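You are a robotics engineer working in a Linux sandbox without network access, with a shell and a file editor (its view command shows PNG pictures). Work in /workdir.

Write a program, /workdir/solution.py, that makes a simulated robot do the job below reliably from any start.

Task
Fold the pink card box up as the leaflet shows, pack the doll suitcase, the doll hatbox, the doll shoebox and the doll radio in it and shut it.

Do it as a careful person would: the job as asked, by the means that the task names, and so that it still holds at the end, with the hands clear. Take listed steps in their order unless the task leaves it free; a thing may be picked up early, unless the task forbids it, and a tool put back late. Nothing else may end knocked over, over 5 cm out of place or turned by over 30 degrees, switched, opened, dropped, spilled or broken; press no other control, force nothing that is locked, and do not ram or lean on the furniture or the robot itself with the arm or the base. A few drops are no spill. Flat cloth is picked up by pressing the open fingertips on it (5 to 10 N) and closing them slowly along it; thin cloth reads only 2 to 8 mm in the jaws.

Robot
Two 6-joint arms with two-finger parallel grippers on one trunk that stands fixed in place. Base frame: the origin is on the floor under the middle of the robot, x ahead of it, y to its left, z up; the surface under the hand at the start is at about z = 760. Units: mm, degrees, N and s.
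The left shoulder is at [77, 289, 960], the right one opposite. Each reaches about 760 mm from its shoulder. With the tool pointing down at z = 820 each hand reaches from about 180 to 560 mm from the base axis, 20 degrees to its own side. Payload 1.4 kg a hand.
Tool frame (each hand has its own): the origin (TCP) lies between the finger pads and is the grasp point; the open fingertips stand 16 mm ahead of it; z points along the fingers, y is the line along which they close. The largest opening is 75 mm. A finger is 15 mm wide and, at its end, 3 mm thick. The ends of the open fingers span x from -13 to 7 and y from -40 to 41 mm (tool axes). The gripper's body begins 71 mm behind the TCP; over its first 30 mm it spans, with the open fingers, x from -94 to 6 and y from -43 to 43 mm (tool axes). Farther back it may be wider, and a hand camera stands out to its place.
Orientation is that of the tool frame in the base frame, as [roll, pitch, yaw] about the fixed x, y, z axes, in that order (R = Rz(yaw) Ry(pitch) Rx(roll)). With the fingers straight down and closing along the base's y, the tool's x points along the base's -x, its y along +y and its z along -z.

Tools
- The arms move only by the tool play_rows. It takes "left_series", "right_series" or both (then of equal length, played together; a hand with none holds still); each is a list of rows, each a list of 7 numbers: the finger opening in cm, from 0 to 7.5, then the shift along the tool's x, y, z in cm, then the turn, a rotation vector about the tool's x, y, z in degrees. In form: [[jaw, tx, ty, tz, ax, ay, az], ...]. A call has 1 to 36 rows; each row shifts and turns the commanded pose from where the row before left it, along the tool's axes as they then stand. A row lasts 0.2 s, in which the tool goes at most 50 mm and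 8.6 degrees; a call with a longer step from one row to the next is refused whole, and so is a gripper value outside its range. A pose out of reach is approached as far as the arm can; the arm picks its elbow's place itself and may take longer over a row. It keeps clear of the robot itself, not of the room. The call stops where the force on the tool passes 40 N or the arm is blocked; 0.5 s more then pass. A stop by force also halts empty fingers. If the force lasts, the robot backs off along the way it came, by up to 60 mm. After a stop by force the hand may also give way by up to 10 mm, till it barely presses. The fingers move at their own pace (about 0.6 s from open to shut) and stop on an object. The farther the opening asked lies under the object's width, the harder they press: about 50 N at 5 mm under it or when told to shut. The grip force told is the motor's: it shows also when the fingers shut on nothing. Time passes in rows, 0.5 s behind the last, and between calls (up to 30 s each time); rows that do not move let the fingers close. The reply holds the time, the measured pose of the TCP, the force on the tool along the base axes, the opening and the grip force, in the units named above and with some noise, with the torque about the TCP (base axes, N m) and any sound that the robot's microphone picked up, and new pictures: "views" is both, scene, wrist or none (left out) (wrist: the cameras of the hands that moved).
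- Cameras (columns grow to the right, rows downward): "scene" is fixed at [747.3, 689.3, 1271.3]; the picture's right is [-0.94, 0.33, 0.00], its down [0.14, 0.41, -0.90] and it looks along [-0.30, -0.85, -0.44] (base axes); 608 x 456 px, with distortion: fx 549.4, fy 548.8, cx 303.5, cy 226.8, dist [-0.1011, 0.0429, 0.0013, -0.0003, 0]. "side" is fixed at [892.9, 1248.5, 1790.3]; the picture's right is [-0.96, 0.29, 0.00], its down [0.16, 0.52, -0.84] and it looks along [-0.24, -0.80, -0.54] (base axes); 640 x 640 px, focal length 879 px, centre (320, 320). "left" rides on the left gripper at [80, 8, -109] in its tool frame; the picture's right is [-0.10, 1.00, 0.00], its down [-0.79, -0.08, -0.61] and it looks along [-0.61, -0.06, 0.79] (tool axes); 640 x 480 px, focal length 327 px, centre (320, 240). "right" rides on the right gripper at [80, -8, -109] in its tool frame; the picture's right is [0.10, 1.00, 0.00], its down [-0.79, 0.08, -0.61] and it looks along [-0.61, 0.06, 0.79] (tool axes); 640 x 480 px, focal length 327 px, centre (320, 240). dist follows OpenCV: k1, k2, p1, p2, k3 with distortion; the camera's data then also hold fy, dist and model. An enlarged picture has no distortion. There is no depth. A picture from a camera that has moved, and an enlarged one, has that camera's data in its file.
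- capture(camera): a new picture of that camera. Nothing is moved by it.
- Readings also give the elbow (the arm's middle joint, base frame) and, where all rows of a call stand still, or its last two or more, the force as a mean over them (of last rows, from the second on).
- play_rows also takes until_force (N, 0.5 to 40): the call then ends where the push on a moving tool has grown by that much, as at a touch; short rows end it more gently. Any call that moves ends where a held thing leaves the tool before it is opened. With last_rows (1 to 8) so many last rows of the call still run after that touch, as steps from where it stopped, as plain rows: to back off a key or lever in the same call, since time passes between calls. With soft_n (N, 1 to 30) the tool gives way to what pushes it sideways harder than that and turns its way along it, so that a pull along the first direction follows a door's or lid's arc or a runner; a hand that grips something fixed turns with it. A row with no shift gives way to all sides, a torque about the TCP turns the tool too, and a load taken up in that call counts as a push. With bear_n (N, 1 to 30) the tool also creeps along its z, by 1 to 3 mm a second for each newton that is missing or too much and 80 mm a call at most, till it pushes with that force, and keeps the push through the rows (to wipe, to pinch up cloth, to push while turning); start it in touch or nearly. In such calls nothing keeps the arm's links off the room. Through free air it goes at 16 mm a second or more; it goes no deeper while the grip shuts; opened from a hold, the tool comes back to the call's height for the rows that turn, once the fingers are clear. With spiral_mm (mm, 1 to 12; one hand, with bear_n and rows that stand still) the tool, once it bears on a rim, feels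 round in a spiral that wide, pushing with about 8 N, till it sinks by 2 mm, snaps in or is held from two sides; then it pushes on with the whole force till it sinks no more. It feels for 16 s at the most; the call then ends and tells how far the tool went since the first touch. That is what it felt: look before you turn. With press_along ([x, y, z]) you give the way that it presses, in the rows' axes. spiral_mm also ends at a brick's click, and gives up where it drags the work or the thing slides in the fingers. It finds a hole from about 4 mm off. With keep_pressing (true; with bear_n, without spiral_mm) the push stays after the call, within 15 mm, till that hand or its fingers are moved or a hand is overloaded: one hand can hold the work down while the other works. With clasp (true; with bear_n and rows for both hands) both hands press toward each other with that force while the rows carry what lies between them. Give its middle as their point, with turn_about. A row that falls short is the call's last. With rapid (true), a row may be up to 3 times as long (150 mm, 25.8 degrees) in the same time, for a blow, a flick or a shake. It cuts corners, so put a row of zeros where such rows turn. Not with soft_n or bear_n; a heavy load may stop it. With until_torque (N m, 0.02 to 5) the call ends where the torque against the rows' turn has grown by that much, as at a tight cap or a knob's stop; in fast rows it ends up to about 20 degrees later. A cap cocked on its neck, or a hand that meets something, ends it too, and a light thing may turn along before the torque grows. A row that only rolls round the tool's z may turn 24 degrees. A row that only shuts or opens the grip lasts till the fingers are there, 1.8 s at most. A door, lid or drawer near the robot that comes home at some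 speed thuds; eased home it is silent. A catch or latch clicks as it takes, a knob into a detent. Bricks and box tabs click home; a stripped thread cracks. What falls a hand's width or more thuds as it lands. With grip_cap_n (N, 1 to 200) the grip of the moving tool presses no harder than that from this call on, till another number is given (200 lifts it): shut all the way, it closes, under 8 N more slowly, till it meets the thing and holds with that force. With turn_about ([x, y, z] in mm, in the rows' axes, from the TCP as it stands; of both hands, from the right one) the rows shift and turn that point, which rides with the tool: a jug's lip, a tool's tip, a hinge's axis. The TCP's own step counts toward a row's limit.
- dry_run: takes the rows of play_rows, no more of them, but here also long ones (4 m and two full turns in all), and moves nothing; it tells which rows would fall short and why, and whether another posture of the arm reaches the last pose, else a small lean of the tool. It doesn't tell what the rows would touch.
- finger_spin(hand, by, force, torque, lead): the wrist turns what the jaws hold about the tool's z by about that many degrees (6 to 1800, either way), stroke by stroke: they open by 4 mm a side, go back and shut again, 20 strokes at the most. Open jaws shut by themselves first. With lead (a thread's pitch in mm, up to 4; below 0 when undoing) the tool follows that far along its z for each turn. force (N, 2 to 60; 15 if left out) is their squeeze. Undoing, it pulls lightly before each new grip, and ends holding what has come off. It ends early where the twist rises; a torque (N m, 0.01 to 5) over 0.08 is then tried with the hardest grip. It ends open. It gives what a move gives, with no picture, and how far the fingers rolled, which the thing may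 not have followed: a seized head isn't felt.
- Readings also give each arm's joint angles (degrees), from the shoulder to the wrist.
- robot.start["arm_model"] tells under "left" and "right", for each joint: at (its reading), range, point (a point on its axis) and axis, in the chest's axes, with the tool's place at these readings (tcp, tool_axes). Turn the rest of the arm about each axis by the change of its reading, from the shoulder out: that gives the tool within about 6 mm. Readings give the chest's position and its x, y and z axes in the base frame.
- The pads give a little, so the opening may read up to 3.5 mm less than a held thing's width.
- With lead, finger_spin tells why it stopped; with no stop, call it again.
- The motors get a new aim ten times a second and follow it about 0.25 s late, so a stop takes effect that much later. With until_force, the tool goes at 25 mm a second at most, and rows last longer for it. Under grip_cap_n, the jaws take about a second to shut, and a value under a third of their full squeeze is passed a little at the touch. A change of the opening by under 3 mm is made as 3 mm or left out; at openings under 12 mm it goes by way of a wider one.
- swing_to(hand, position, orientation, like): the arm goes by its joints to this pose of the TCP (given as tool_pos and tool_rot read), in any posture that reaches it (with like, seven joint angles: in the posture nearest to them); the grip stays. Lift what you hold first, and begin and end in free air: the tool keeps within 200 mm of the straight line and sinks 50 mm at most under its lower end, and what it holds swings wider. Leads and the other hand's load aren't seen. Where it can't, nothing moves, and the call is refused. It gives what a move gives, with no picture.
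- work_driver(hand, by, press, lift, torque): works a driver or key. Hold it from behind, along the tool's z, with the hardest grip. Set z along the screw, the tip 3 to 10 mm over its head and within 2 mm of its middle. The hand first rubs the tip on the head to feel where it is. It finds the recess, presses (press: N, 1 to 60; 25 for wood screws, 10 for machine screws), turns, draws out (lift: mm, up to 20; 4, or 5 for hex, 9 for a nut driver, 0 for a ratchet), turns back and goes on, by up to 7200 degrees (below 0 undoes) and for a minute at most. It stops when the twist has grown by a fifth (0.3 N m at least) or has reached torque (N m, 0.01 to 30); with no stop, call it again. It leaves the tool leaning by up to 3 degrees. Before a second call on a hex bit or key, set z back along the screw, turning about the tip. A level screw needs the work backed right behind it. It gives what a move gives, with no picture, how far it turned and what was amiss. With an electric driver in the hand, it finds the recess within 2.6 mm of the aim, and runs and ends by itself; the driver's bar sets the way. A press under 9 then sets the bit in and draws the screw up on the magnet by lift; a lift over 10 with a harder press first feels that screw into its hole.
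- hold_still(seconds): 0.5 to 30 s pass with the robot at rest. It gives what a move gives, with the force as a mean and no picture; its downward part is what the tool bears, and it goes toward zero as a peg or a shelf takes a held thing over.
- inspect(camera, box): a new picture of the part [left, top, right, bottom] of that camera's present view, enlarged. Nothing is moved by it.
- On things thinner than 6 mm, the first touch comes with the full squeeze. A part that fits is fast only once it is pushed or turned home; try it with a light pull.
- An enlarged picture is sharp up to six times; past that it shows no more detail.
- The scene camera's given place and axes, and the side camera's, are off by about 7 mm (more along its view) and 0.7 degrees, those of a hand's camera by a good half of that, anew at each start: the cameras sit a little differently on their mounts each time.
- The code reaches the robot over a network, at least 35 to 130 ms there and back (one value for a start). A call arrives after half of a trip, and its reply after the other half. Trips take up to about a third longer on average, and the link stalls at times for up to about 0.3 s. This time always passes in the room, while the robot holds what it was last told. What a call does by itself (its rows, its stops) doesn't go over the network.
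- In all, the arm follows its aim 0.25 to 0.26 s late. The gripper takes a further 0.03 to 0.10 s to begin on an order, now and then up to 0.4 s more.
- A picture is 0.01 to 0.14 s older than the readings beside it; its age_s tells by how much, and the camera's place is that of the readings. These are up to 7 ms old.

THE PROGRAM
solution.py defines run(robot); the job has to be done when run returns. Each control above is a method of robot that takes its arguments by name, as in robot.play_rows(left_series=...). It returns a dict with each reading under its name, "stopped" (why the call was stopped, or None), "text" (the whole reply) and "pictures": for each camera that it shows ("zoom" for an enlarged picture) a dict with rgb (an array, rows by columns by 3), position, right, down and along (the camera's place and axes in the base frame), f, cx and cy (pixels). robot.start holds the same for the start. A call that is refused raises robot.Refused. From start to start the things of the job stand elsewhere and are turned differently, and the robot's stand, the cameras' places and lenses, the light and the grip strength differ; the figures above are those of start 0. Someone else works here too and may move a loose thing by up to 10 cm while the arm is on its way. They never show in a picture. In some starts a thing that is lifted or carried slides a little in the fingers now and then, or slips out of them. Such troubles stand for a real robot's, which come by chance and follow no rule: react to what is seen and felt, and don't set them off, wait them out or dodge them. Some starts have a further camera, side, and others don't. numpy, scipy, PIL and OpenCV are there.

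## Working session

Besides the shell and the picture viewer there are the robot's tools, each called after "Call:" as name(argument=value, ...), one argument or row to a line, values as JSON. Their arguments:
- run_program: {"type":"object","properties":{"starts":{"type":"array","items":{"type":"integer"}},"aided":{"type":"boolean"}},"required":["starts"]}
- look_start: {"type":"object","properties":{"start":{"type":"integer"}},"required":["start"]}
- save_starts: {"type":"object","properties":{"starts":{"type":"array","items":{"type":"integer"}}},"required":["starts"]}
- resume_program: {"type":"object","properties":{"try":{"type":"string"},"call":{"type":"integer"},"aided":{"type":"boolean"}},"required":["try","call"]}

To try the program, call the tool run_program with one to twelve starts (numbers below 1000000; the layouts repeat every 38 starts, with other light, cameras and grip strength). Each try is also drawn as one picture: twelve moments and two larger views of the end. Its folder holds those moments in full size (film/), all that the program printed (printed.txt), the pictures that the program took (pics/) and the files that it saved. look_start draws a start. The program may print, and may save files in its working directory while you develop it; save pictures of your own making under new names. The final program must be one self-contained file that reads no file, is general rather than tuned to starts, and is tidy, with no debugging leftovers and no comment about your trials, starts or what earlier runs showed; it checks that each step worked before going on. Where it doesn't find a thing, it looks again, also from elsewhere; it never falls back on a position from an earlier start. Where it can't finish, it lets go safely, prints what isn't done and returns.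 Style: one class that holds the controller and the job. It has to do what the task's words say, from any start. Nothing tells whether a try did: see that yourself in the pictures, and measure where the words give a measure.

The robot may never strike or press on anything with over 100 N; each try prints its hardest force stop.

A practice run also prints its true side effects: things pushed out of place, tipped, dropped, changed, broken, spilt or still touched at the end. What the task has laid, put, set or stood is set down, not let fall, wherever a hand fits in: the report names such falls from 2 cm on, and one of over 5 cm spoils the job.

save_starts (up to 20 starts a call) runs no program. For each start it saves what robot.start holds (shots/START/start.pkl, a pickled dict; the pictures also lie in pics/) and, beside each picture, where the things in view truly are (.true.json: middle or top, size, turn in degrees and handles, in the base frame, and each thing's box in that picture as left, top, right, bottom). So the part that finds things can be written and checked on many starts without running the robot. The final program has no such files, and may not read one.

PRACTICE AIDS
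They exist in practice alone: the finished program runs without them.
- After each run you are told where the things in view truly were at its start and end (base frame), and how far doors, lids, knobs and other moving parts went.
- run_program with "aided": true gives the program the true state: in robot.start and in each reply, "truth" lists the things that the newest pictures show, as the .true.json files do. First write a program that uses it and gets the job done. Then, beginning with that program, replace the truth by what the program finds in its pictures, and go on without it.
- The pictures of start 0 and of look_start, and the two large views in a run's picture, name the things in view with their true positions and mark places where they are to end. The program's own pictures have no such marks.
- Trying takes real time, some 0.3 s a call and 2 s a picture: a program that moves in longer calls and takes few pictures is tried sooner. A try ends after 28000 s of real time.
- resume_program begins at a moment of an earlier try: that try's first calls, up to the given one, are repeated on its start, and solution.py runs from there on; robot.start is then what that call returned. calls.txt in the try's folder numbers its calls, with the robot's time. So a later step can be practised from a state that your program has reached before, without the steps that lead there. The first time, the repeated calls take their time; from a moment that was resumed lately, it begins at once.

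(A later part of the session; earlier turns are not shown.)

View /workdir/m1.png

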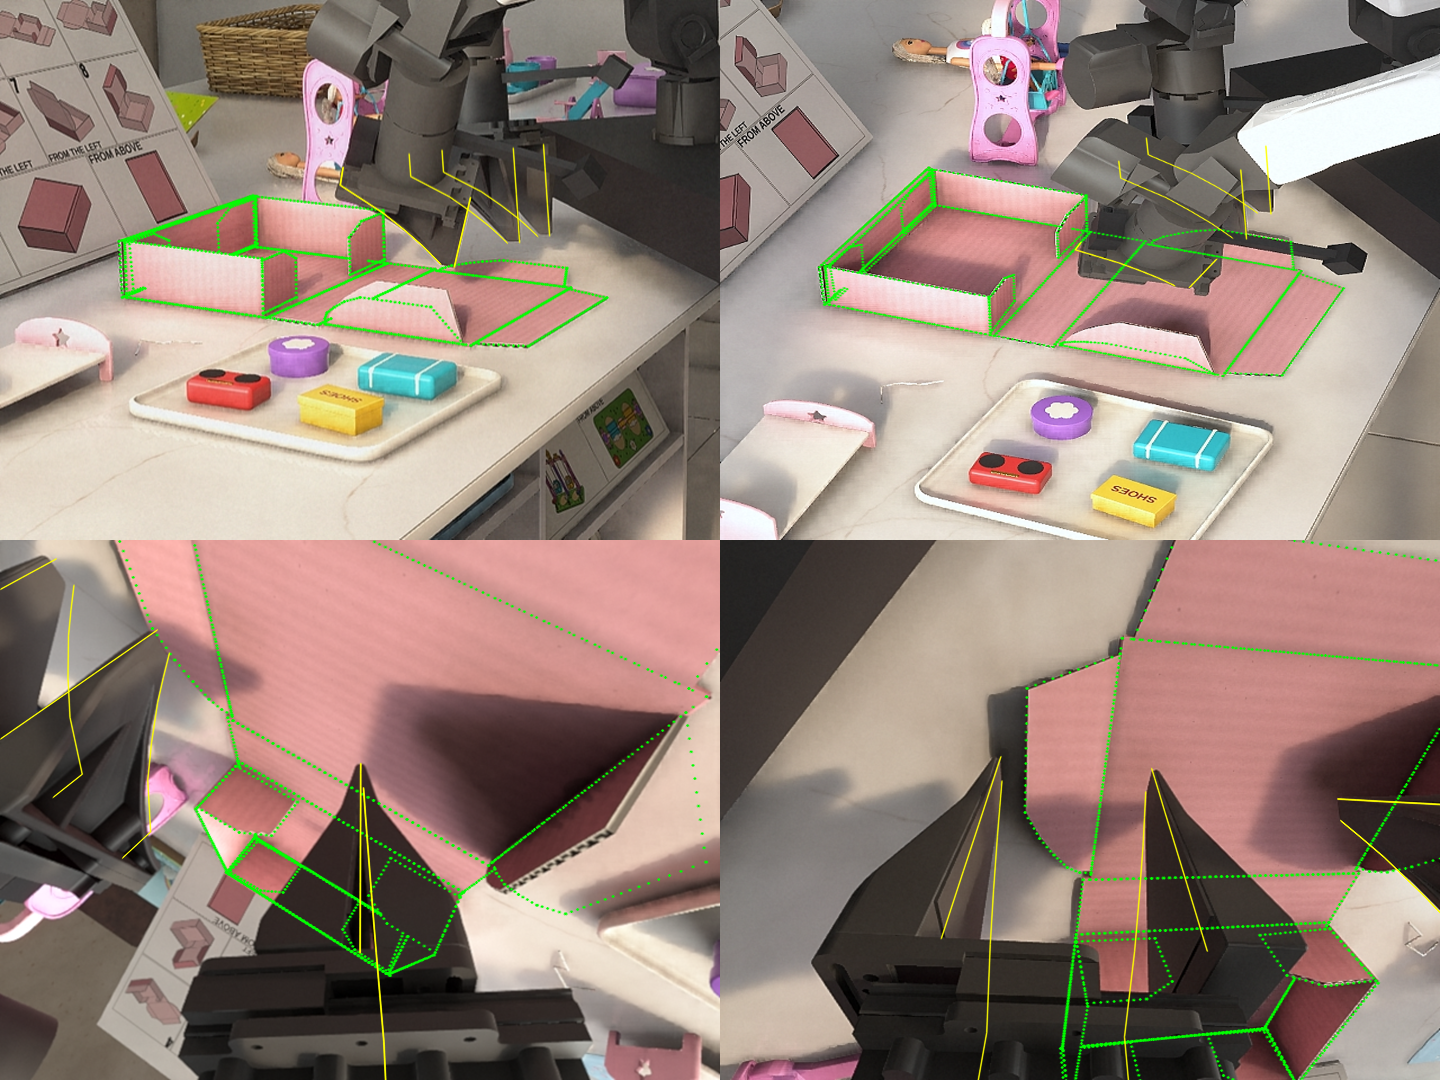

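```bash
cd /workdir/src; ls -la; wc -l *.py; cat mk.sh; cat e19.py; ls /workdir/runs | tail -5
```

```text
total 280
drwxr-xr-x 2 agent agent  4096 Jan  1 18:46 .
drwxr-xr-x 8 agent agent  4096 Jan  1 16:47 ..
-rw-r--r-- 1 agent agent 28785 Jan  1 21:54 a_geom.py
-rw-r--r-- 1 agent agent 53043 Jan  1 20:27 b_core.py
-rw-r--r-- 1 agent agent 67792 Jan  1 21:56 c_job.py
-rw-r--r-- 1 agent agent  7365 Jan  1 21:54 d_dev.py
-rw-r--r-- 1 agent agent   753 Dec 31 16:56 e1.py
-rw-r--r-- 1 agent agent   424 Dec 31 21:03 e10.py
-rw-r--r-- 1 agent agent   205 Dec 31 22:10 e11.py
-rw-r--r-- 1 agent agent   672 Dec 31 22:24 e12.py
-rw-r--r-- 1 agent agent   280 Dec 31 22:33 e13.py
-rw-r--r-- 1 agent agent  1790 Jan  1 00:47 e14.py
-rw-r--r-- 1 agent agent  1309 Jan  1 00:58 e15.py
-rw-r--r-- 1 agent agent   637 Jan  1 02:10 e16.py
-rw-r--r-- 1 agent agent   213 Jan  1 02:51 e17.py
-rw-r--r-- 1 agent agent   641 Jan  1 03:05 e18.py
-rw-r--r-- 1 agent agent    38 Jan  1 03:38 e19.py
-rw-r--r-- 1 agent agent  2062 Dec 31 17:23 e2.py
-rw-r--r-- 1 agent agent  1452 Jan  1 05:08 e20.py
-rw-r--r-- 1 agent agent   539 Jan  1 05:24 e21.py
-rw-r--r-- 1 agent agent    90 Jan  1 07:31 e22.py
-rw-r--r-- 1 agent agent  1547 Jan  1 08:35 e23.py
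-rw-r--r-- 1 agent agent   823 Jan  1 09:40 e24.py
-rw-r--r-- 1 agent agent  2689 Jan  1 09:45 e25.py
-rw-r--r-- 1 agent agent  2136 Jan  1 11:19 e26.py
-rw-r--r-- 1 agent agent  1413 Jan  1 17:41 e27.py
-rw-r--r-- 1 agent agent  1322 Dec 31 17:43 e3.py
-rw-r--r-- 1 agent agent  1888 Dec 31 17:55 e4.py
-rw-r--r-- 1 agent agent   811 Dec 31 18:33 e5.py
-rw-r--r-- 1 agent agent  1258 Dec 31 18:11 e6.py
-rw-r--r-- 1 agent agent   481 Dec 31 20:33 e7.py
-rw-r--r-- 1 agent agent   652 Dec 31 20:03 e8.py
-rw-r--r-- 1 agent agent   188 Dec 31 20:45 e9.py
-rwxr-xr-x 1 agent agent   199 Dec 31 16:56 mk.sh
   590 a_geom.py
   879 b_core.py
  1056 c_job.py
   134 d_dev.py
    15 e1.py
    10 e10.py
     6 e11.py
    16 e12.py
     8 e13.py
    39 e14.py
    27 e15.py
    14 e16.py
     6 e17.py
    15 e18.py
     4 e19.py
    43 e2.py
    23 e20.py
    13 e21.py
     5 e22.py
    34 e23.py
    25 e24.py
    43 e25.py
    41 e26.py
    37 e27.py
    28 e3.py
    30 e4.py
    16 e5.py
    16 e6.py
    13 e7.py
    15 e8.py
     6 e9.py
  3207 total
#!/bin/bash
cd /workdir/src; cat a_geom.py b_core.py $( [ -f c_job.py ] && echo c_job.py ) d_dev.py "$@" > /workdir/solution.py; python -c "import ast;ast.parse(open('/workdir/solution.py').read())"


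def run(robot):
    Dev(robot).go()
080_start48
080_start49
080_start51
080_start63
080_start66
```

```bash
cd /workdir/src; cat a_geom.py
```

```text
"""Folds the pink card box, packs the four doll things in it and shuts it.

Lengths are in mm, angles in degrees. The box frame has its origin on the table under the middle of the
box's bottom, x to the box's right, y toward its lid and z up.
"""
import re
from contextlib import suppress
from copy import copy
from functools import lru_cache, reduce
from itertools import permutations, product
from types import SimpleNamespace

import cv2
import numpy as np
from scipy import ndimage
from scipy.spatial.transform import Rotation

TABLE = 760.0
X, Y, Z = np.eye(3)


def turn(vector):
    """Rotation matrices of rotation vectors."""
    vector = np.asarray(vector, float)
    return Rotation.from_rotvec(vector.reshape(-1, 3), degrees=True).as_matrix().reshape(vector.shape + (3,))


def about(axis, angle):
    """Rotation matrices of angles about one axis."""
    cross = np.cross(np.eye(3), axis)
    return np.eye(3) + np.multiply.outer(sin(angle), cross) + np.multiply.outer(1 - cos(angle), cross @ cross)


def turn_of(matrix):
    return Rotation.from_matrix(matrix).as_rotvec(degrees=True)


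def apply(matrix, vector):
    return (matrix @ np.asarray(vector, float)[..., None])[..., 0]


def unit(vector):
    return vector / np.maximum(np.linalg.norm(vector, axis=-1, keepdims=True), 1e-9)


def sin(angle):
    return np.sin(np.radians(angle))


def cos(angle):
    return np.cos(np.radians(angle))


def atan2(y, x):
    return np.degrees(np.arctan2(y, x))


def acos(value):
    return np.degrees(np.arccos(np.clip(value, -1, 1)))


def varied(move, **changes):
    return SimpleNamespace(**vars(move) | changes)


def variant(move, number):
    """One of a move's variants."""
    return varied(move, **{name: value[number] for name, value in vars(move).items()
                           if isinstance(value, np.ndarray) and len(value) == len(move.merit)})


# ---------------------------------------------------------------- the arms

SIDE = {'left': 1, 'right': -1}
OTHER = {'left': 'right', 'right': 'left'}
LIMITS = np.array([[-148, 173], [-88, 118], [2, 175], [-88, 88], [2, 178], [-118, 118.]])
FLANGE = np.array([[0, 0, 1], [0, 1, 0], [-1, 0, 0.]])
DOWN = np.diag([-1., 1, -1])
UPPER, FORE, WRIST, HAND = 264.0, 252.24, 74.0, np.array([44, 0, 166.3])
FORE_BEND, TIP = 13.76, np.array([.75, 0, 15.5])
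STIFFNESS = np.array([80, 80, 80, 10, 10, 10.])  # N m for a radian
GIVE = 195  # how far the tool may be sent beyond what it touches before the arm counts as blocked
MOUNT = {hand: (np.array([[-.0976 * s, .9952, 0], [-.787, -.0772 * s, -.6122], [-.6093, -.0597 * s, .7907]]).T,
                np.array([80, 7.8 * s, -109.4])) for hand, s in SIDE.items()}


def arm_foot(hand):
    return np.array([60, 300. * SIDE[hand], 960])


def chain(hand, q):
    """The tool's place and axes, and a point on and the direction of each joint's axis."""
    q, s = np.asarray(q, float), SIDE[hand]
    plane = about(Z, -s * q[..., 0])
    out, across = plane[..., 0], plane[..., 1]
    slope = q[..., 1] + q[..., 2] - 90
    pitch = slope + q[..., 3]
    points = [arm_foot(hand) + 0 * out]
    for length, dip in ((20, 0 * slope), (UPPER, q[..., 1] - 90), (FORE, slope - FORE_BEND), (WRIST, pitch)):
        points.append(points[-1] + length * (cos(dip)[..., None] * out - sin(dip)[..., None] * Z))
    wrist = plane @ about(Y, pitch)
    axes = wrist @ about(Z, s * (q[..., 4] - 90)) @ about(X, -s * q[..., 5]) @ FLANGE
    directions = [-s * plane[..., 2], across, across, across, s * wrist[..., 2], -s * axes[..., 2]]
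    return points[-1] + axes @ HAND, axes, np.stack(points + points[-1:], -2), np.stack(directions, -2)


def forward(hand, q):
    return chain(hand, q)[:2]


def inverse(hand, place, axes):
    """Joint angles for tool poses, and how far they stay inside the arm's reach and limits."""
    s = SIDE[hand]
    wrist = place - axes @ HAND - arm_foot(hand)
    far = np.hypot(wrist[..., 0], wrist[..., 1])
    east, north = wrist[..., :1] / far[..., None], wrist[..., 1:2] / far[..., None]
    out, across, up = east * axes[..., 0, :] + north * axes[..., 1, :], east * axes[..., 1, :] - north * axes[..., 0, :], axes[..., 2, :]
    level = np.hypot(out[..., 2], up[..., 2]) + 1e-9
    ahead, down = out[..., 2] / level, -up[..., 2] / level
    r, z = far - 20 - WRIST * ahead, wrist[..., 2] + WRIST * down
    span = np.hypot(r, z)
    elbow = 180 + FORE_BEND - acos((UPPER ** 2 + FORE ** 2 - span ** 2) / (2 * UPPER * FORE))
    shoulder = 90 - atan2(z, r) - acos((UPPER ** 2 + span ** 2 - FORE ** 2) / (2 * UPPER * span))
    roll = atan2(across[..., 0] / level, -down * out[..., 0] - ahead * up[..., 0])
    q = np.stack([-s * atan2(wrist[..., 1], wrist[..., 0]), shoulder, elbow, atan2(down, ahead) - shoulder - elbow + 90,
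                  90 + s * atan2(across[..., 2], level), -s * roll], -1)
    return q, np.minimum(joint_room(q), UPPER + FORE - span)


def jacobian(hand, q, point):
    """Metres that a point of the tool goes for a radian of each joint."""
    _, _, points, directions = chain(hand, q)
    return np.cross(directions, point - points) / 1000


def shift_by(hand, q, change):
    """How far a change of the joints takes the tool."""
    return np.linalg.norm(forward(hand, q + change)[0] - forward(hand, q)[0], axis=-1)


def joint_room(q):
    return np.minimum(q - LIMITS[:, 0], LIMITS[:, 1] - q).min(-1)


def finger_points(side, opening):
    """Corners of slices through one finger, in the tool frame."""
    slices = ((15.5, -5, 2.2), (8, -13, 3.6), (0, -22, 5), (-13, -39, 7), (-26, -58, 12), (-45, -95, 20), (-65, -95, 23))
    return np.array([[[x, side * (opening / 2 + y), z] for x, y in ((6.5, 0), (6.5, thick), (back, thick), (back, 0))]
                     for z, back, thick in slices])


def finger_tip(side, opening):
    return TIP + np.multiply.outer(side * opening / 2, Y)


@lru_cache(64)
def hand_balls(opening):
    """Balls [x, y, z, radius] that outline the hand, in the tool frame."""
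    balls = []
    for side in (1, -1):
        slices = finger_points(side, opening)
        for upper, lower in zip(slices[:-1], slices[1:]):
            for u in (0, .5):
                a, b, c, d = upper + u * (lower - upper)
                count = int((a[0] - d[0]) / 9) + 2
                balls += [[*p, 0] for p in np.r_[np.linspace(a, d, count), np.linspace(b, c, count)]]
    balls += [[x, y, -80, 15] for x in np.linspace(-82, -8, 5) for y in np.linspace(-30, 30, 4)]
    balls += [[-44, 0, z, 33] for z in (-110, -135, -166)]
    balls += [[x, 0, -124, 14] for x in (0, 20, 40, 60)] + [[90, 0, -117, 27]]
    return np.array(balls)


def link_balls(points, directions, side):
    """Balls that outline the wrist with its motor, the forearm and the upper arm."""
    shares = [(3, 0, 42), (3, .5, 38), (3, 1, 38)] + [(k, u, 44) for k in (1, 2) for u in (.4, .6, .8)] + \
             [(2, 0, 52), (2, .2, 50)]
    centres = [points[..., k, :] * (1 - u) + points[..., k + 1, :] * u for k, u, _ in shares]
    centres += [points[..., 4, :] + side * out * directions[..., 4, :] for out in (45, 82)]
    return np.stack(centres, -2), np.array([radius for _, _, radius in shares] + [38, 38.])


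def foremost(axes, direction):
    """The point of a finger's pad that lies farthest in a direction."""
    x, z = [6.5, 6.5, -5, -13, -22, -39], [-20, 15.5, 15.5, 8, 0, -13]
    share = np.linspace(0, 5, 61)
    outline = np.c_[np.interp(share, range(6), x), 0 * share, np.interp(share, range(6), z)]
    return outline[(direction @ axes @ outline.T).argmax(-1)]


# The largest parts of a hand, for rough checks: [x, y, z, radius].
BULK = np.array([[-44, 0, -90, 55], [90, 0, -117, 37], [-44, 0, -170, 50], [-40, 0, -35, 20]])
# How far each ball of an arm may be off when the fingertips are where they should be.
LOOSE = np.r_[np.clip(.06 * (15.5 - hand_balls(0)[:, 2]), 0, 8), [8] * 13]


# ---------------------------------------------------------------- the box

def box_panels():
    """name: parent, a point on the crease, its direction, the outline (anticlockwise), its cut edges."""
    def mirror(outline):
        return [(-x, y) for x, y in outline][::-1]

    def both(half):
        return half + mirror(half)

    panels = {
        'base': (None, (0, 0), (1, 0), both([(96.5, -71.5), (96.5, 71.5)]), []),
        'front': ('base', (0, -71.5), (-1, 0), both([(98, -119.5), (98, -71.5)]), [0, 2]),
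        'top': ('front', (0, -119.5), (-1, 0), both([(93.5, -126.4), (93.5, -119.5)]), []),
        'inner': ('top', (0, -126.4), (-1, 0), both([(90.4, -172.9), (93.5, -126.4)]), [0, 2]),
        'back': ('base', (0, 71.5), (1, 0), both([(96.3, 71.5), (96.3, 119.5)]), [0, 2]),
        'lid': ('back', (0, 119.5), (1, 0), both([(92, 119.5), (92, 253.2)]), []),
        'flap': ('lid', (0, 253.2), (1, 0), both([(87, 253.2), (75.3, 293.5)]), [0, 1, 2])}
    for tag, s in (('R', 1), ('L', -1)):
        for name, parent, point, axis, outline, cuts in (
                ('side', 'base', (96.5, 0), (0, -1), [(96.5, -68.3), (144.6, -68.3), (144.6, 68.3), (96.5, 68.3)], [1]),
                ('ear', 'side' + tag, (0, -68.3), (-1, 0),
                 [(99.6, -68.3), (99.6, -128.3), (132.8, -128.3), (142.9, -108), (142.9, -68.3)], [0, 1, 2, 3]),
                ('rear', 'side' + tag, (0, 68.3), (1, 0),
                 [(99.6, 68.3), (142.9, 68.3), (142.9, 104), (132.8, 124), (99.6, 124)], [1, 2, 3, 4]),
                ('wing', 'lid', (92, 0), (0, -1),
                 [(92, 125), (99, 126), (107, 131), (115.5, 141), (124, 153), (132, 170), (132, 231.4), (92, 247)],
                 [1, 2, 3, 4, 5, 6])):
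            if s < 0:
                outline, cuts = mirror(outline), [(len(outline) - 2 - i) % len(outline) for i in cuts]
            panels[name + tag] = (parent, (s * point[0], point[1]), (axis[0], s * axis[1]), outline, cuts)
    return {name: (parent, np.array([*point, 1.5]), np.array([*axis, 0.]), np.array(outline, float), cuts)
            for name, (parent, point, axis, outline, cuts) in panels.items()}


PANELS = box_panels()
NAMES = list(PANELS)
NUMBER = {name: k for k, name in enumerate(NAMES)}
SWINGS = np.array([(-45, 175) if 'ear' in name else (0, 96 if name in ('front', 'back', 'lid') else 120) for name in NAMES])
TORQUE = 190.0  # N mm that it takes to fold a long crease
AJAR = 63  # the lid's angle while its flap is bent in
MIDDLE, RIM = ((-60, -55), (60, 55)), ((-40, -67), (40, -66.5))
# A panel's width, the stretch of its edge where it is pushed, and where the box is then held down.
STROKES = {'sideL': (48.1, (-40, 40), MIDDLE), 'sideR': (48.1, (-40, 40), MIDDLE), 'flap': (40.3, (-40, 40), ((-45, 135), (45, 190))),
           'wingL': (40, (182, 220), ((-25, 150), (70, 225))), 'wingR': (40, (182, 220), ((-70, 150), (25, 225)))}
# Where a wall that stands is gripped: between two points of the flat blank, and the way in from its edge.
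GRIPS = {'sideL': ([(-130, -35, 1.5), (-130, 48, 1.5)], X), 'sideR': ([(130, -35, 1.5), (130, 48, 1.5)], -X),
         'wingL': ([(-117, 168, 1.5), (-117, 205, 1.5)], X), 'wingR': ([(117, 168, 1.5), (117, 205, 1.5)], -X),
         'front': ([(-70, -113, 4), (70, -113, 4)], Y)}
# Where a panel is held down, and by which walls the rest of the blank is then tipped up.
TIPPING = {'front': (((-22, -92), (22, -83)), ('sideL', 'sideR')),
           'sideL': (((-116, -30), (-107, 30)), ('sideR',)), 'sideR': (((107, -30), (116, 30)), ('sideL',)),
           'wingL': (((-109, 182), (-102, 212)), ('sideR', 'wingR')), 'wingR': (((102, 182), (109, 212)), ('sideL', 'wingL')),
           'flap': (((-25, 263), (25, 270)), ('sideL', 'sideR', 'wingL', 'wingR'))}


def carriers(name):
    """The panels whose creases move this one."""
    return [name] + carriers(PANELS[name][0]) if PANELS[name][0] else []


CARRIED = np.array([[other in carriers(name) for other in NAMES] for name in NAMES])


def panel_frames(angles):
    """Turn and shift that take each panel from the flat blank to its place in the box frame."""
    turns = np.moveaxis(turn(np.array([panel[2] for panel in PANELS.values()]) * np.asarray(angles)[..., None]), -3, 0)
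    axes, shifts = [turns[0]], [0 * turns[0, ..., 0]]
    for k, (parent, point, *_) in list(enumerate(PANELS.values()))[1:]:
        axes.append(axes[NUMBER[parent]] @ turns[k])
        shifts.append(apply(axes[NUMBER[parent]], point - turns[k] @ point) + shifts[NUMBER[parent]])
    return np.stack(axes, -3), np.stack(shifts, -2)


def edge_samples(step=4):
    """Rows [panel, x, y, outward x, outward y, kind] along the panels' edges: 0 for a fold, 1 for a cut, 2 for a slot."""
    rows = []
    for k, (name, (*_, outline, cuts)) in enumerate(PANELS.items()):
        edges = [(a, b, i in cuts) for i, (a, b) in enumerate(zip(outline, np.roll(outline, -1, 0)))]
        if name == 'base':
            for x0, x1 in ((34.5, 71.1), (-71.1, -34.5)):
                edges += [((x0, -62.8), (x1, -62.8), 2), ((x1, -67.5), (x0, -67.5), 2)]
        if name == 'inner':
            edges[3:] = [((x0, y), (x1, y), 1) for x0, x1, y in ((-90.4, -71, -172.9), (-68, -38, -175.7), (-35, 35, -172.9),
                                                                 (38, 68, -175.7), (71, 90.4, -172.9))]
        for a, b, kind in edges:
            way = np.subtract(b, a)
            count, along = max(1, int(np.linalg.norm(way) / step)), unit(way)
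            rows += [[k, *(a + way * (i + .5) / count), along[1], -along[0], kind] for i in range(count)]
    return np.array(rows)


EDGES = edge_samples()


def outside(name, flat):
    """How far points of the flat blank lie outside a panel's outline (below zero: inside)."""
    outline = PANELS[name][3]
    along = unit(np.roll(outline, -1, 0) - outline)
    normals = np.c_[along[:, 1], -along[:, 0]]
    return (flat[..., :2] @ normals.T - (outline * normals).sum(1)).max(-1)


def card_samples(step=18):
    """Rows [panel, x, y] spread over the blank."""
    rows = []
    for k, (name, (*_, outline, _)) in enumerate(PANELS.items()):
        lines = [np.linspace(low, high, int((high - low) / step) + 2) for low, high in zip(outline.min(0), outline.max(0))]
        grid = np.array(list(product(*lines)))
        rows += [[k, *point] for point in (*grid[outside(name, grid) < .1], *outline)]
    return np.unique(rows, axis=0)


CARD = card_samples()


def card_points(frames):
    k = CARD[:, 0].astype(int)
    return apply(frames[0][..., k, :, :], np.c_[CARD[:, 1:], 0 * k + 1.5]) + frames[1][..., k, :]


def tilted(frames, angle):
    """The panels' frames when the box rides on its front edge."""
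    swing, edge = about(X, angle), card_points(frames)[:, 1].min() * Y
    return swing @ frames[0], (frames[1] - edge) @ swing.T + edge


def panel_gap(frames, name, points):
    """Distance of points of the box frame from a panel."""
    k = NUMBER[name]
    flat = (points - frames[1][k]) @ frames[0][k]
    beside, above = outside(name, flat), abs(flat[..., 2] - 1.5) - 1.5
    return np.hypot(np.maximum(beside, 0), np.maximum(above, 0)) + np.minimum(np.maximum(beside, above), 0)


def card_between(frames, eye, points, own, upto=.995):
    """Whether the ray from the eye to each point meets a panel other than its own. Frames and eye may be stacks."""
    met, rays = np.zeros(points.shape[:-1], bool), points - eye[..., None, :]
    for k, name in enumerate(NAMES):
        turns = frames[0][..., k, :, :]
        start, ray = (eye - frames[1][..., k, :])[..., None, :] @ turns, rays @ turns
        share = (1.5 - start[..., 2]) / np.where(abs(ray[..., 2]) < 1e-9, 1e-9, ray[..., 2])
        x, y = (start[..., i] + share * ray[..., i] for i in (0, 1))
        (left, near), (right, far) = PANELS[name][3].min(0), PANELS[name][3].max(0)
        close = (x > left) & (x < right) & (y > near) & (y < far) & (share > 0) & (share < upto) & (own != k)
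        met[close] |= outside(name, np.c_[x[close], y[close]]) < 0
    return met


# ---------------------------------------------------------------- the things to pack

# name: size and hue
ITEMS = {'suitcase': ((60, 42, 18), 180), 'hatbox': ((44, 44, 18), 275), 'shoebox': ((50, 30, 18), 48), 'radio': ((52, 30, 17), 0)}
STOWAGE = np.array([[-84, -54], [84, 62]])  # the part of the box's bottom that its wings and flap leave free


def item_outline(name):
    """Points around an item's foot and top, from the middle of its foot."""
    angles = np.arange(0, 360, 15)
    ring = np.c_[cos(angles), sin(angles)]
    ring = ring if name == 'hatbox' else ring / abs(ring).max(1, keepdims=True)
    return np.array([[*point, z] for point in ring / 2 for z in (0, 1)]) * ITEMS[name][0]


def item_points(name, pose):
    """An item's outline in the base frame. Its pose is x, y, yaw and the height of its foot over the table."""
    return in_room(pose[None], item_outline(name))[0] + pose[3] * Z


# ---------------------------------------------------------------- the room

CELL, CORNER, CELLS = 5, np.array([0, -800, TABLE]), np.array([220, 290, 80])
GROUND = np.stack(np.meshgrid(*map(np.arange, CELLS[:2]), 0, indexing='ij'), -1)[:, :, 0] * CELL + CORNER
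LEVELS = (0, 12, 25, 45, 70, 100, 140, 190, 250, 330)
BEAM = np.array([[-120, -435, 792], [178, 435, 862]])
POSTS = ((0, 0, 45, 2000), (60, 300, 58, 950), (60, -300, 58, 950))  # x, y, radius and top of the mast and the arms' feet
AFAR = np.min([np.linalg.norm(GROUND - arm_foot(hand), axis=-1) for hand in SIDE], 0)  # from the nearer arm's foot


def cells(points):
    """Indices of the room's grid for points of the base frame."""
    return tuple(np.clip((points[..., i] - CORNER[i]) / CELL + .5, 0, CELLS[i] - 1).astype(np.intp) for i in range(points.shape[-1]))


def inside(mask):
    """How far each cell of the ground lies inside a mask."""
    return CELL * cv2.distanceTransform(np.uint8(mask), cv2.DIST_L2, 5).clip(0, 200)


def distance_field(heights):
    """Each cell's distance from the robot's beam and posts and from things of these heights on the table."""
    z = CELL * np.arange(CELLS[2], dtype=np.float32)
    beside = np.linalg.norm(GROUND[..., :2] - np.clip(GROUND[..., :2], *BEAM[:, :2]), axis=-1).astype(np.float32)
    squares = beside[..., None] ** 2 + np.float32(z - np.clip(z, *BEAM[:, 2] - TABLE)) ** 2
    for x, y, radius, top in POSTS:
        beside = np.float32(np.linalg.norm(GROUND[..., :2] - [x, y], axis=-1, keepdims=True) - radius)
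        squares = np.minimum(squares, beside.clip(0) ** 2 + (z + TABLE - top).clip(0) ** 2)
    for lower, upper in zip(LEVELS[:-1], LEVELS[1:]):
        squares = np.minimum(squares, inside(heights <= lower)[..., None] ** 2 + np.maximum(z - upper, 0) ** 2)
    return np.sqrt(squares)


def in_room(poses, points):
    """Where points of the box frame lie in the base frame, for each of many poses of the box."""
    places = np.tensordot(about(Z, poses[:, 2]), points, ([2], [-1]))
    return np.moveaxis(places, 1, -1) + np.c_[poses[:, :2], 0 * poses[:, 0] + TABLE].reshape(-1, *[1] * (points.ndim - 1), 3)


def at_poses(measure, poses, points):
    """A measure of some points of the box frame, for each of very many poses of the box."""
    return np.concatenate([measure(in_room(part, points)) for part in np.array_split(poses, len(poses) // 1000 + 1)])


# ---------------------------------------------------------------- pictures

def project(picture, points):
    """Pixels of points given in the camera's axes."""
    x, y = (points[..., i] / np.maximum(points[..., 2], 1) for i in (0, 1))
    if picture.get('dist') is not None:
        k1, k2, p1, p2, k3 = picture['dist']
        r2 = np.minimum(x * x + y * y, 1.5)
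        gain = 1 + k1 * r2 + k2 * r2 ** 2 + k3 * r2 ** 3
        x, y = x * gain + 2 * p1 * x * y + p2 * (r2 + 2 * x * x), y * gain + p1 * (r2 + 2 * y * y) + 2 * p2 * x * y
    return np.stack([picture['f'] * x + picture['cx'], picture.get('fy', picture['f']) * y + picture['cy']], -1)


def told_camera(picture):
    u, _, v = np.linalg.svd(np.array([picture['right'], picture['down'], picture['along']], float).T)
    return u @ v, np.array(picture['position'], float)


def white_of(image):
    """The colour that grey things have in a picture."""
    light = image.max(2)
    greys = image[(np.ptp(image, axis=2) < .2 * light) & (light > 80) & (light < 250)]
    return np.median(greys / greys.mean(1, keepdims=True), 0) if len(greys) > 500 else np.ones(3, np.float32)


def card_colour(image):
    """Which pixels have the colour of the card."""
    green, blue = (image[..., i] / np.maximum(image[..., 0], 1) for i in (1, 2))
    return (green > .45) & (green < .86) & (blue - green > -.03) & (blue - green < .15) & (image[..., 0] > 22)


def tint(image, hue, card):
    """How strong the colour is in the pixels of about this hue. Where the card shows, a red has to be stronger than its pink."""
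    hues, strength, light = np.moveaxis(cv2.cvtColor(image, cv2.COLOR_RGB2HSV), -1, 0)
    return strength * (abs((hues - hue + 180) % 360 - 180) < 17) * (strength > np.where(card * (hue < 20), .55, .2)) * (light > 35)


def disc(radius):
    return cv2.getStructuringElement(cv2.MORPH_ELLIPSE, (2 * radius + 1, 2 * radius + 1))


def grown(mask, *radii):
    """A mask or an image, widened by each of these radii in turn (below zero: narrowed)."""
    mask = np.float32(mask)
    for radius in radii:
        mask = (cv2.dilate if radius > 0 else cv2.erode)(mask, disc(abs(radius)))
    return mask


def lookup(view, image, points):
    """An image of a view's size, sampled where a grid of points of the base frame shows. Zero out of sight."""
    seen = (points - view.eye) @ view.axes
    pixels = np.where(seen[..., 2:] > 40, project(view.picture, seen), -9)
    return sample(cv2.copyMakeBorder(np.float32(image), 1, 1, 1, 1, cv2.BORDER_CONSTANT), pixels + 1)


def silhouette(view, points, parts, shrink=1):
    """The pixels that some convex solids cover. Parts tells the solid that each point belongs to."""
    seen = (points - view.eye) @ view.axes
    pixels = np.int32(np.clip((project(view.picture, seen) + .5) / shrink - .5, -2000, 2000) * 16)
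    mask = np.zeros(np.array(view.free.shape) // shrink, np.uint8)
    for part in np.unique(parts[seen[:, 2] > 15]):
        cv2.fillConvexPoly(mask, cv2.convexHull(pixels[(parts == part) & (seen[:, 2] > 15)]), 1, shift=4)
    return mask > 0


def weighed(view, votes, place, shrink):
    """A view in which each pixel's vote weighs as much as its area at a place."""
    size = np.array(view.free.shape[::-1]) // shrink
    weights = np.float32(votes * view.free)[:size[1] * shrink, :size[0] * shrink]
    area = (shrink * np.linalg.norm(view.eye - place) / view.picture['f']) ** 2
    return varied(view, shrink=shrink, weights=area * cv2.resize(weights, size.tolist(), interpolation=cv2.INTER_AREA))


def cover(views, points, parts):
    return sum(view.weights[silhouette(view, points, parts, view.shrink)].sum() for view in views)


def matches(views, masks):
    """For each cell of the ground, the share of the views that show it in their masks, a little above the table."""
    seen, matching = np.moveaxis(sum(lookup(view, np.dstack([view.free, view.free & mask]), GROUND + 10 * Z)
                                     for view, mask in zip(views, masks)), -1, 0)
    return matching / (seen + .5)


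def climb(score, start, steps, halvings):
    """The best score near a start, and where it is found."""
    value, place, steps = score(start), start, np.diag(steps)
    for _ in range(halvings + 1):
        old = None
        while old != value:
            old = value
            for step in (*steps, *-steps):
                value, place = max((value, place), (score(place + step), place + step), key=lambda pair: pair[0])
        steps = steps / 2
    return value, place


def sample(image, pixels):
    pixels = pixels.astype(np.float32)
    return cv2.remap(image, pixels[..., 0], pixels[..., 1], cv2.INTER_LINEAR, borderMode=cv2.BORDER_REPLICATE)


def edge_pixels(picture, axes, eye, frames, rows, free):
    """Where rows of the card's cut edges show in a picture: their points in the flat blank, their pixels, the ways
    along and out of the card there, and whether they can be seen. Camera (box frame) and frames may be stacks."""
    def pixel(places):
        return project(picture, (places - eye[..., None, :]) @ axes)

    k = rows[:, 0].astype(int)
    turns, flat = frames[0][..., k, :, :], np.c_[rows[:, 1:3], 0 * k + 1.5]
    middles, normals, outward = apply(turns, flat) + frames[1][..., k, :], turns[..., 2], apply(turns[..., :2], rows[:, 3:5])
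    facing = (normals * unit(eye[..., None, :] - middles)).sum(-1)
    lift = 1.5 * np.sign(facing)[..., None]
    points = middles + lift * normals
    at = pixel(points)
    along = unit(pixel(points + np.cross(normals, outward)) - at)
    across = along[..., ::-1] * [1, -1]
    across *= np.sign((across * (pixel(points + outward) - at)).sum(-1, keepdims=True))
    cut = ((pixel(middles - lift * normals) - at) * across).sum(-1)
    seen = (abs(facing) > .2) & (((points - eye[..., None, :]) @ axes)[..., 2] > 30)
    seen &= (at > 3).all(-1) & (at < np.array(free.shape[::-1]) - 4).all(-1)
    seen[seen] = free[at[seen, 1].astype(int), at[seen, 0].astype(int)]
    seen &= ~card_between(frames, eye, points - 2 * outward, k) & ~card_between(frames, eye, points, k)
    outline = ~card_between(frames, eye, points + 2.5 * outward, k, 9)
    seen &= np.choose(rows[:, 5].astype(int), [outline & (cut < 0), outline | (cut > 1.5), True])
    return flat + lift * Z, at, along, across, seen


def card_edges(image, slack):
    """For twelve directions, how clearly the card's colour ends in that direction within some pixels of each pixel."""
    pink = cv2.GaussianBlur(np.clip((image[..., 0] - image[..., 1]) / (image[..., 0] + 8), 0, .5), (0, 0), BLUR)
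    slopes = np.stack([cv2.Sobel(pink, -1, *order) for order in ((1, 0), (0, 1))], -1)
    slopes *= (grown(card_colour(image), -1, 4) / np.maximum(grown(pink, 3), .15))[..., None]
    falls = [-slopes @ np.float32([cos(a), sin(a)]) - .7 * abs(slopes @ np.float32([-sin(a), cos(a)])) for a in range(0, 360, 30)]
    return np.array([cv2.GaussianBlur(grown(np.clip(GAIN * (fall - FLOOR), 0, 1), slack), (0, 0), .6 * slack) for fall in falls])


LEASTF = .35
BLUR, FLOOR, GAIN, BASE, VETO, STRONG, WEAK, HSL, FSL = .8, .2, 3, .4, .5, 7, 2, 3, 1.6


def edge_strength(edges, pixels, across):
    """How clearly the card's colour ends at pixels, in the directions given across its edge."""
    column, row = np.moveaxis(np.clip(pixels + .5, 0, np.array(edges.shape[:0:-1]) - 1).astype(int), -1, 0)
    return edges[np.round(atan2(across[..., 1], across[..., 0]) / 30).astype(int) % 12, row, column]


def support(views, poses, angles, panels):
    """For each pose and shape of the box, how well views bear out some of its panels: by their cut edges, less the
    edges and faces that should show and don't. Also how many points of the edges should show."""
    frames, boxes, origins = panel_frames(angles), about(Z, -poses[:, 2]), poses * [1, 1, 0] + TABLE * Z
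    rows, faces = EDGES[panels[EDGES[:, 0].astype(int)]], card_points(frames)[:, panels[CARD[:, 0].astype(int)]]
    total, count = 0, 0
    for view in views:
        _, at, _, across, seen = edge_pixels(view.picture, boxes @ view.axes, apply(boxes, view.eye - origins), frames, rows, view.free)
        total += (seen * (edge_strength(view.edges, at, across) - BASE)).sum(1) - VETO * lookup(view, view.bare, faces @ boxes + origins[:, None]).sum(1)
        count += seen.sum(1)
    return total, count


def fingertip(grey, guess, reach=30):
    """The pixel of a dark finger's apex near a guess, or None."""
    zoom, (x0, y0) = 4, (guess - reach).astype(int)
    grey = grey[y0:y0 + int(2.4 * reach), x0:x0 + 2 * reach].astype(np.float32)
    grey = cv2.GaussianBlur(cv2.resize(grey, None, fx=zoom, fy=zoom, interpolation=cv2.INTER_CUBIC), (0, 0), 2)
    level = (np.percentile(grey, 2) + np.percentile(grey, 60)) / 2
    for _ in range(2):
        dark = cv2.morphologyEx((grey < level).astype(np.uint8), cv2.MORPH_OPEN, np.ones((9, 9), np.uint8))
        _, labels, stats, _ = cv2.connectedComponentsWithStats(dark)
        rooted = [k for k in np.unique(labels[-1]) if k]
        if not rooted:
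            return None
        rows, columns = np.nonzero(labels == max(rooted, key=lambda k: stats[k, 4]))
        top = rows.min()
        if not 3 * zoom <= top < len(grey) - 6 * zoom:
            return None
        middle = columns[rows < top + 3 * zoom].mean()
        j = int(middle)
        level = (grey[top + 3 * zoom:top + 5 * zoom, j].mean()
                 + np.median(grey[max(0, top - 5 * zoom):top - 2 * zoom, max(0, j - 8):j + 8])) / 2
    return np.array([x0 + (middle + .5) / zoom - .5, y0 + top / zoom - .5])
```

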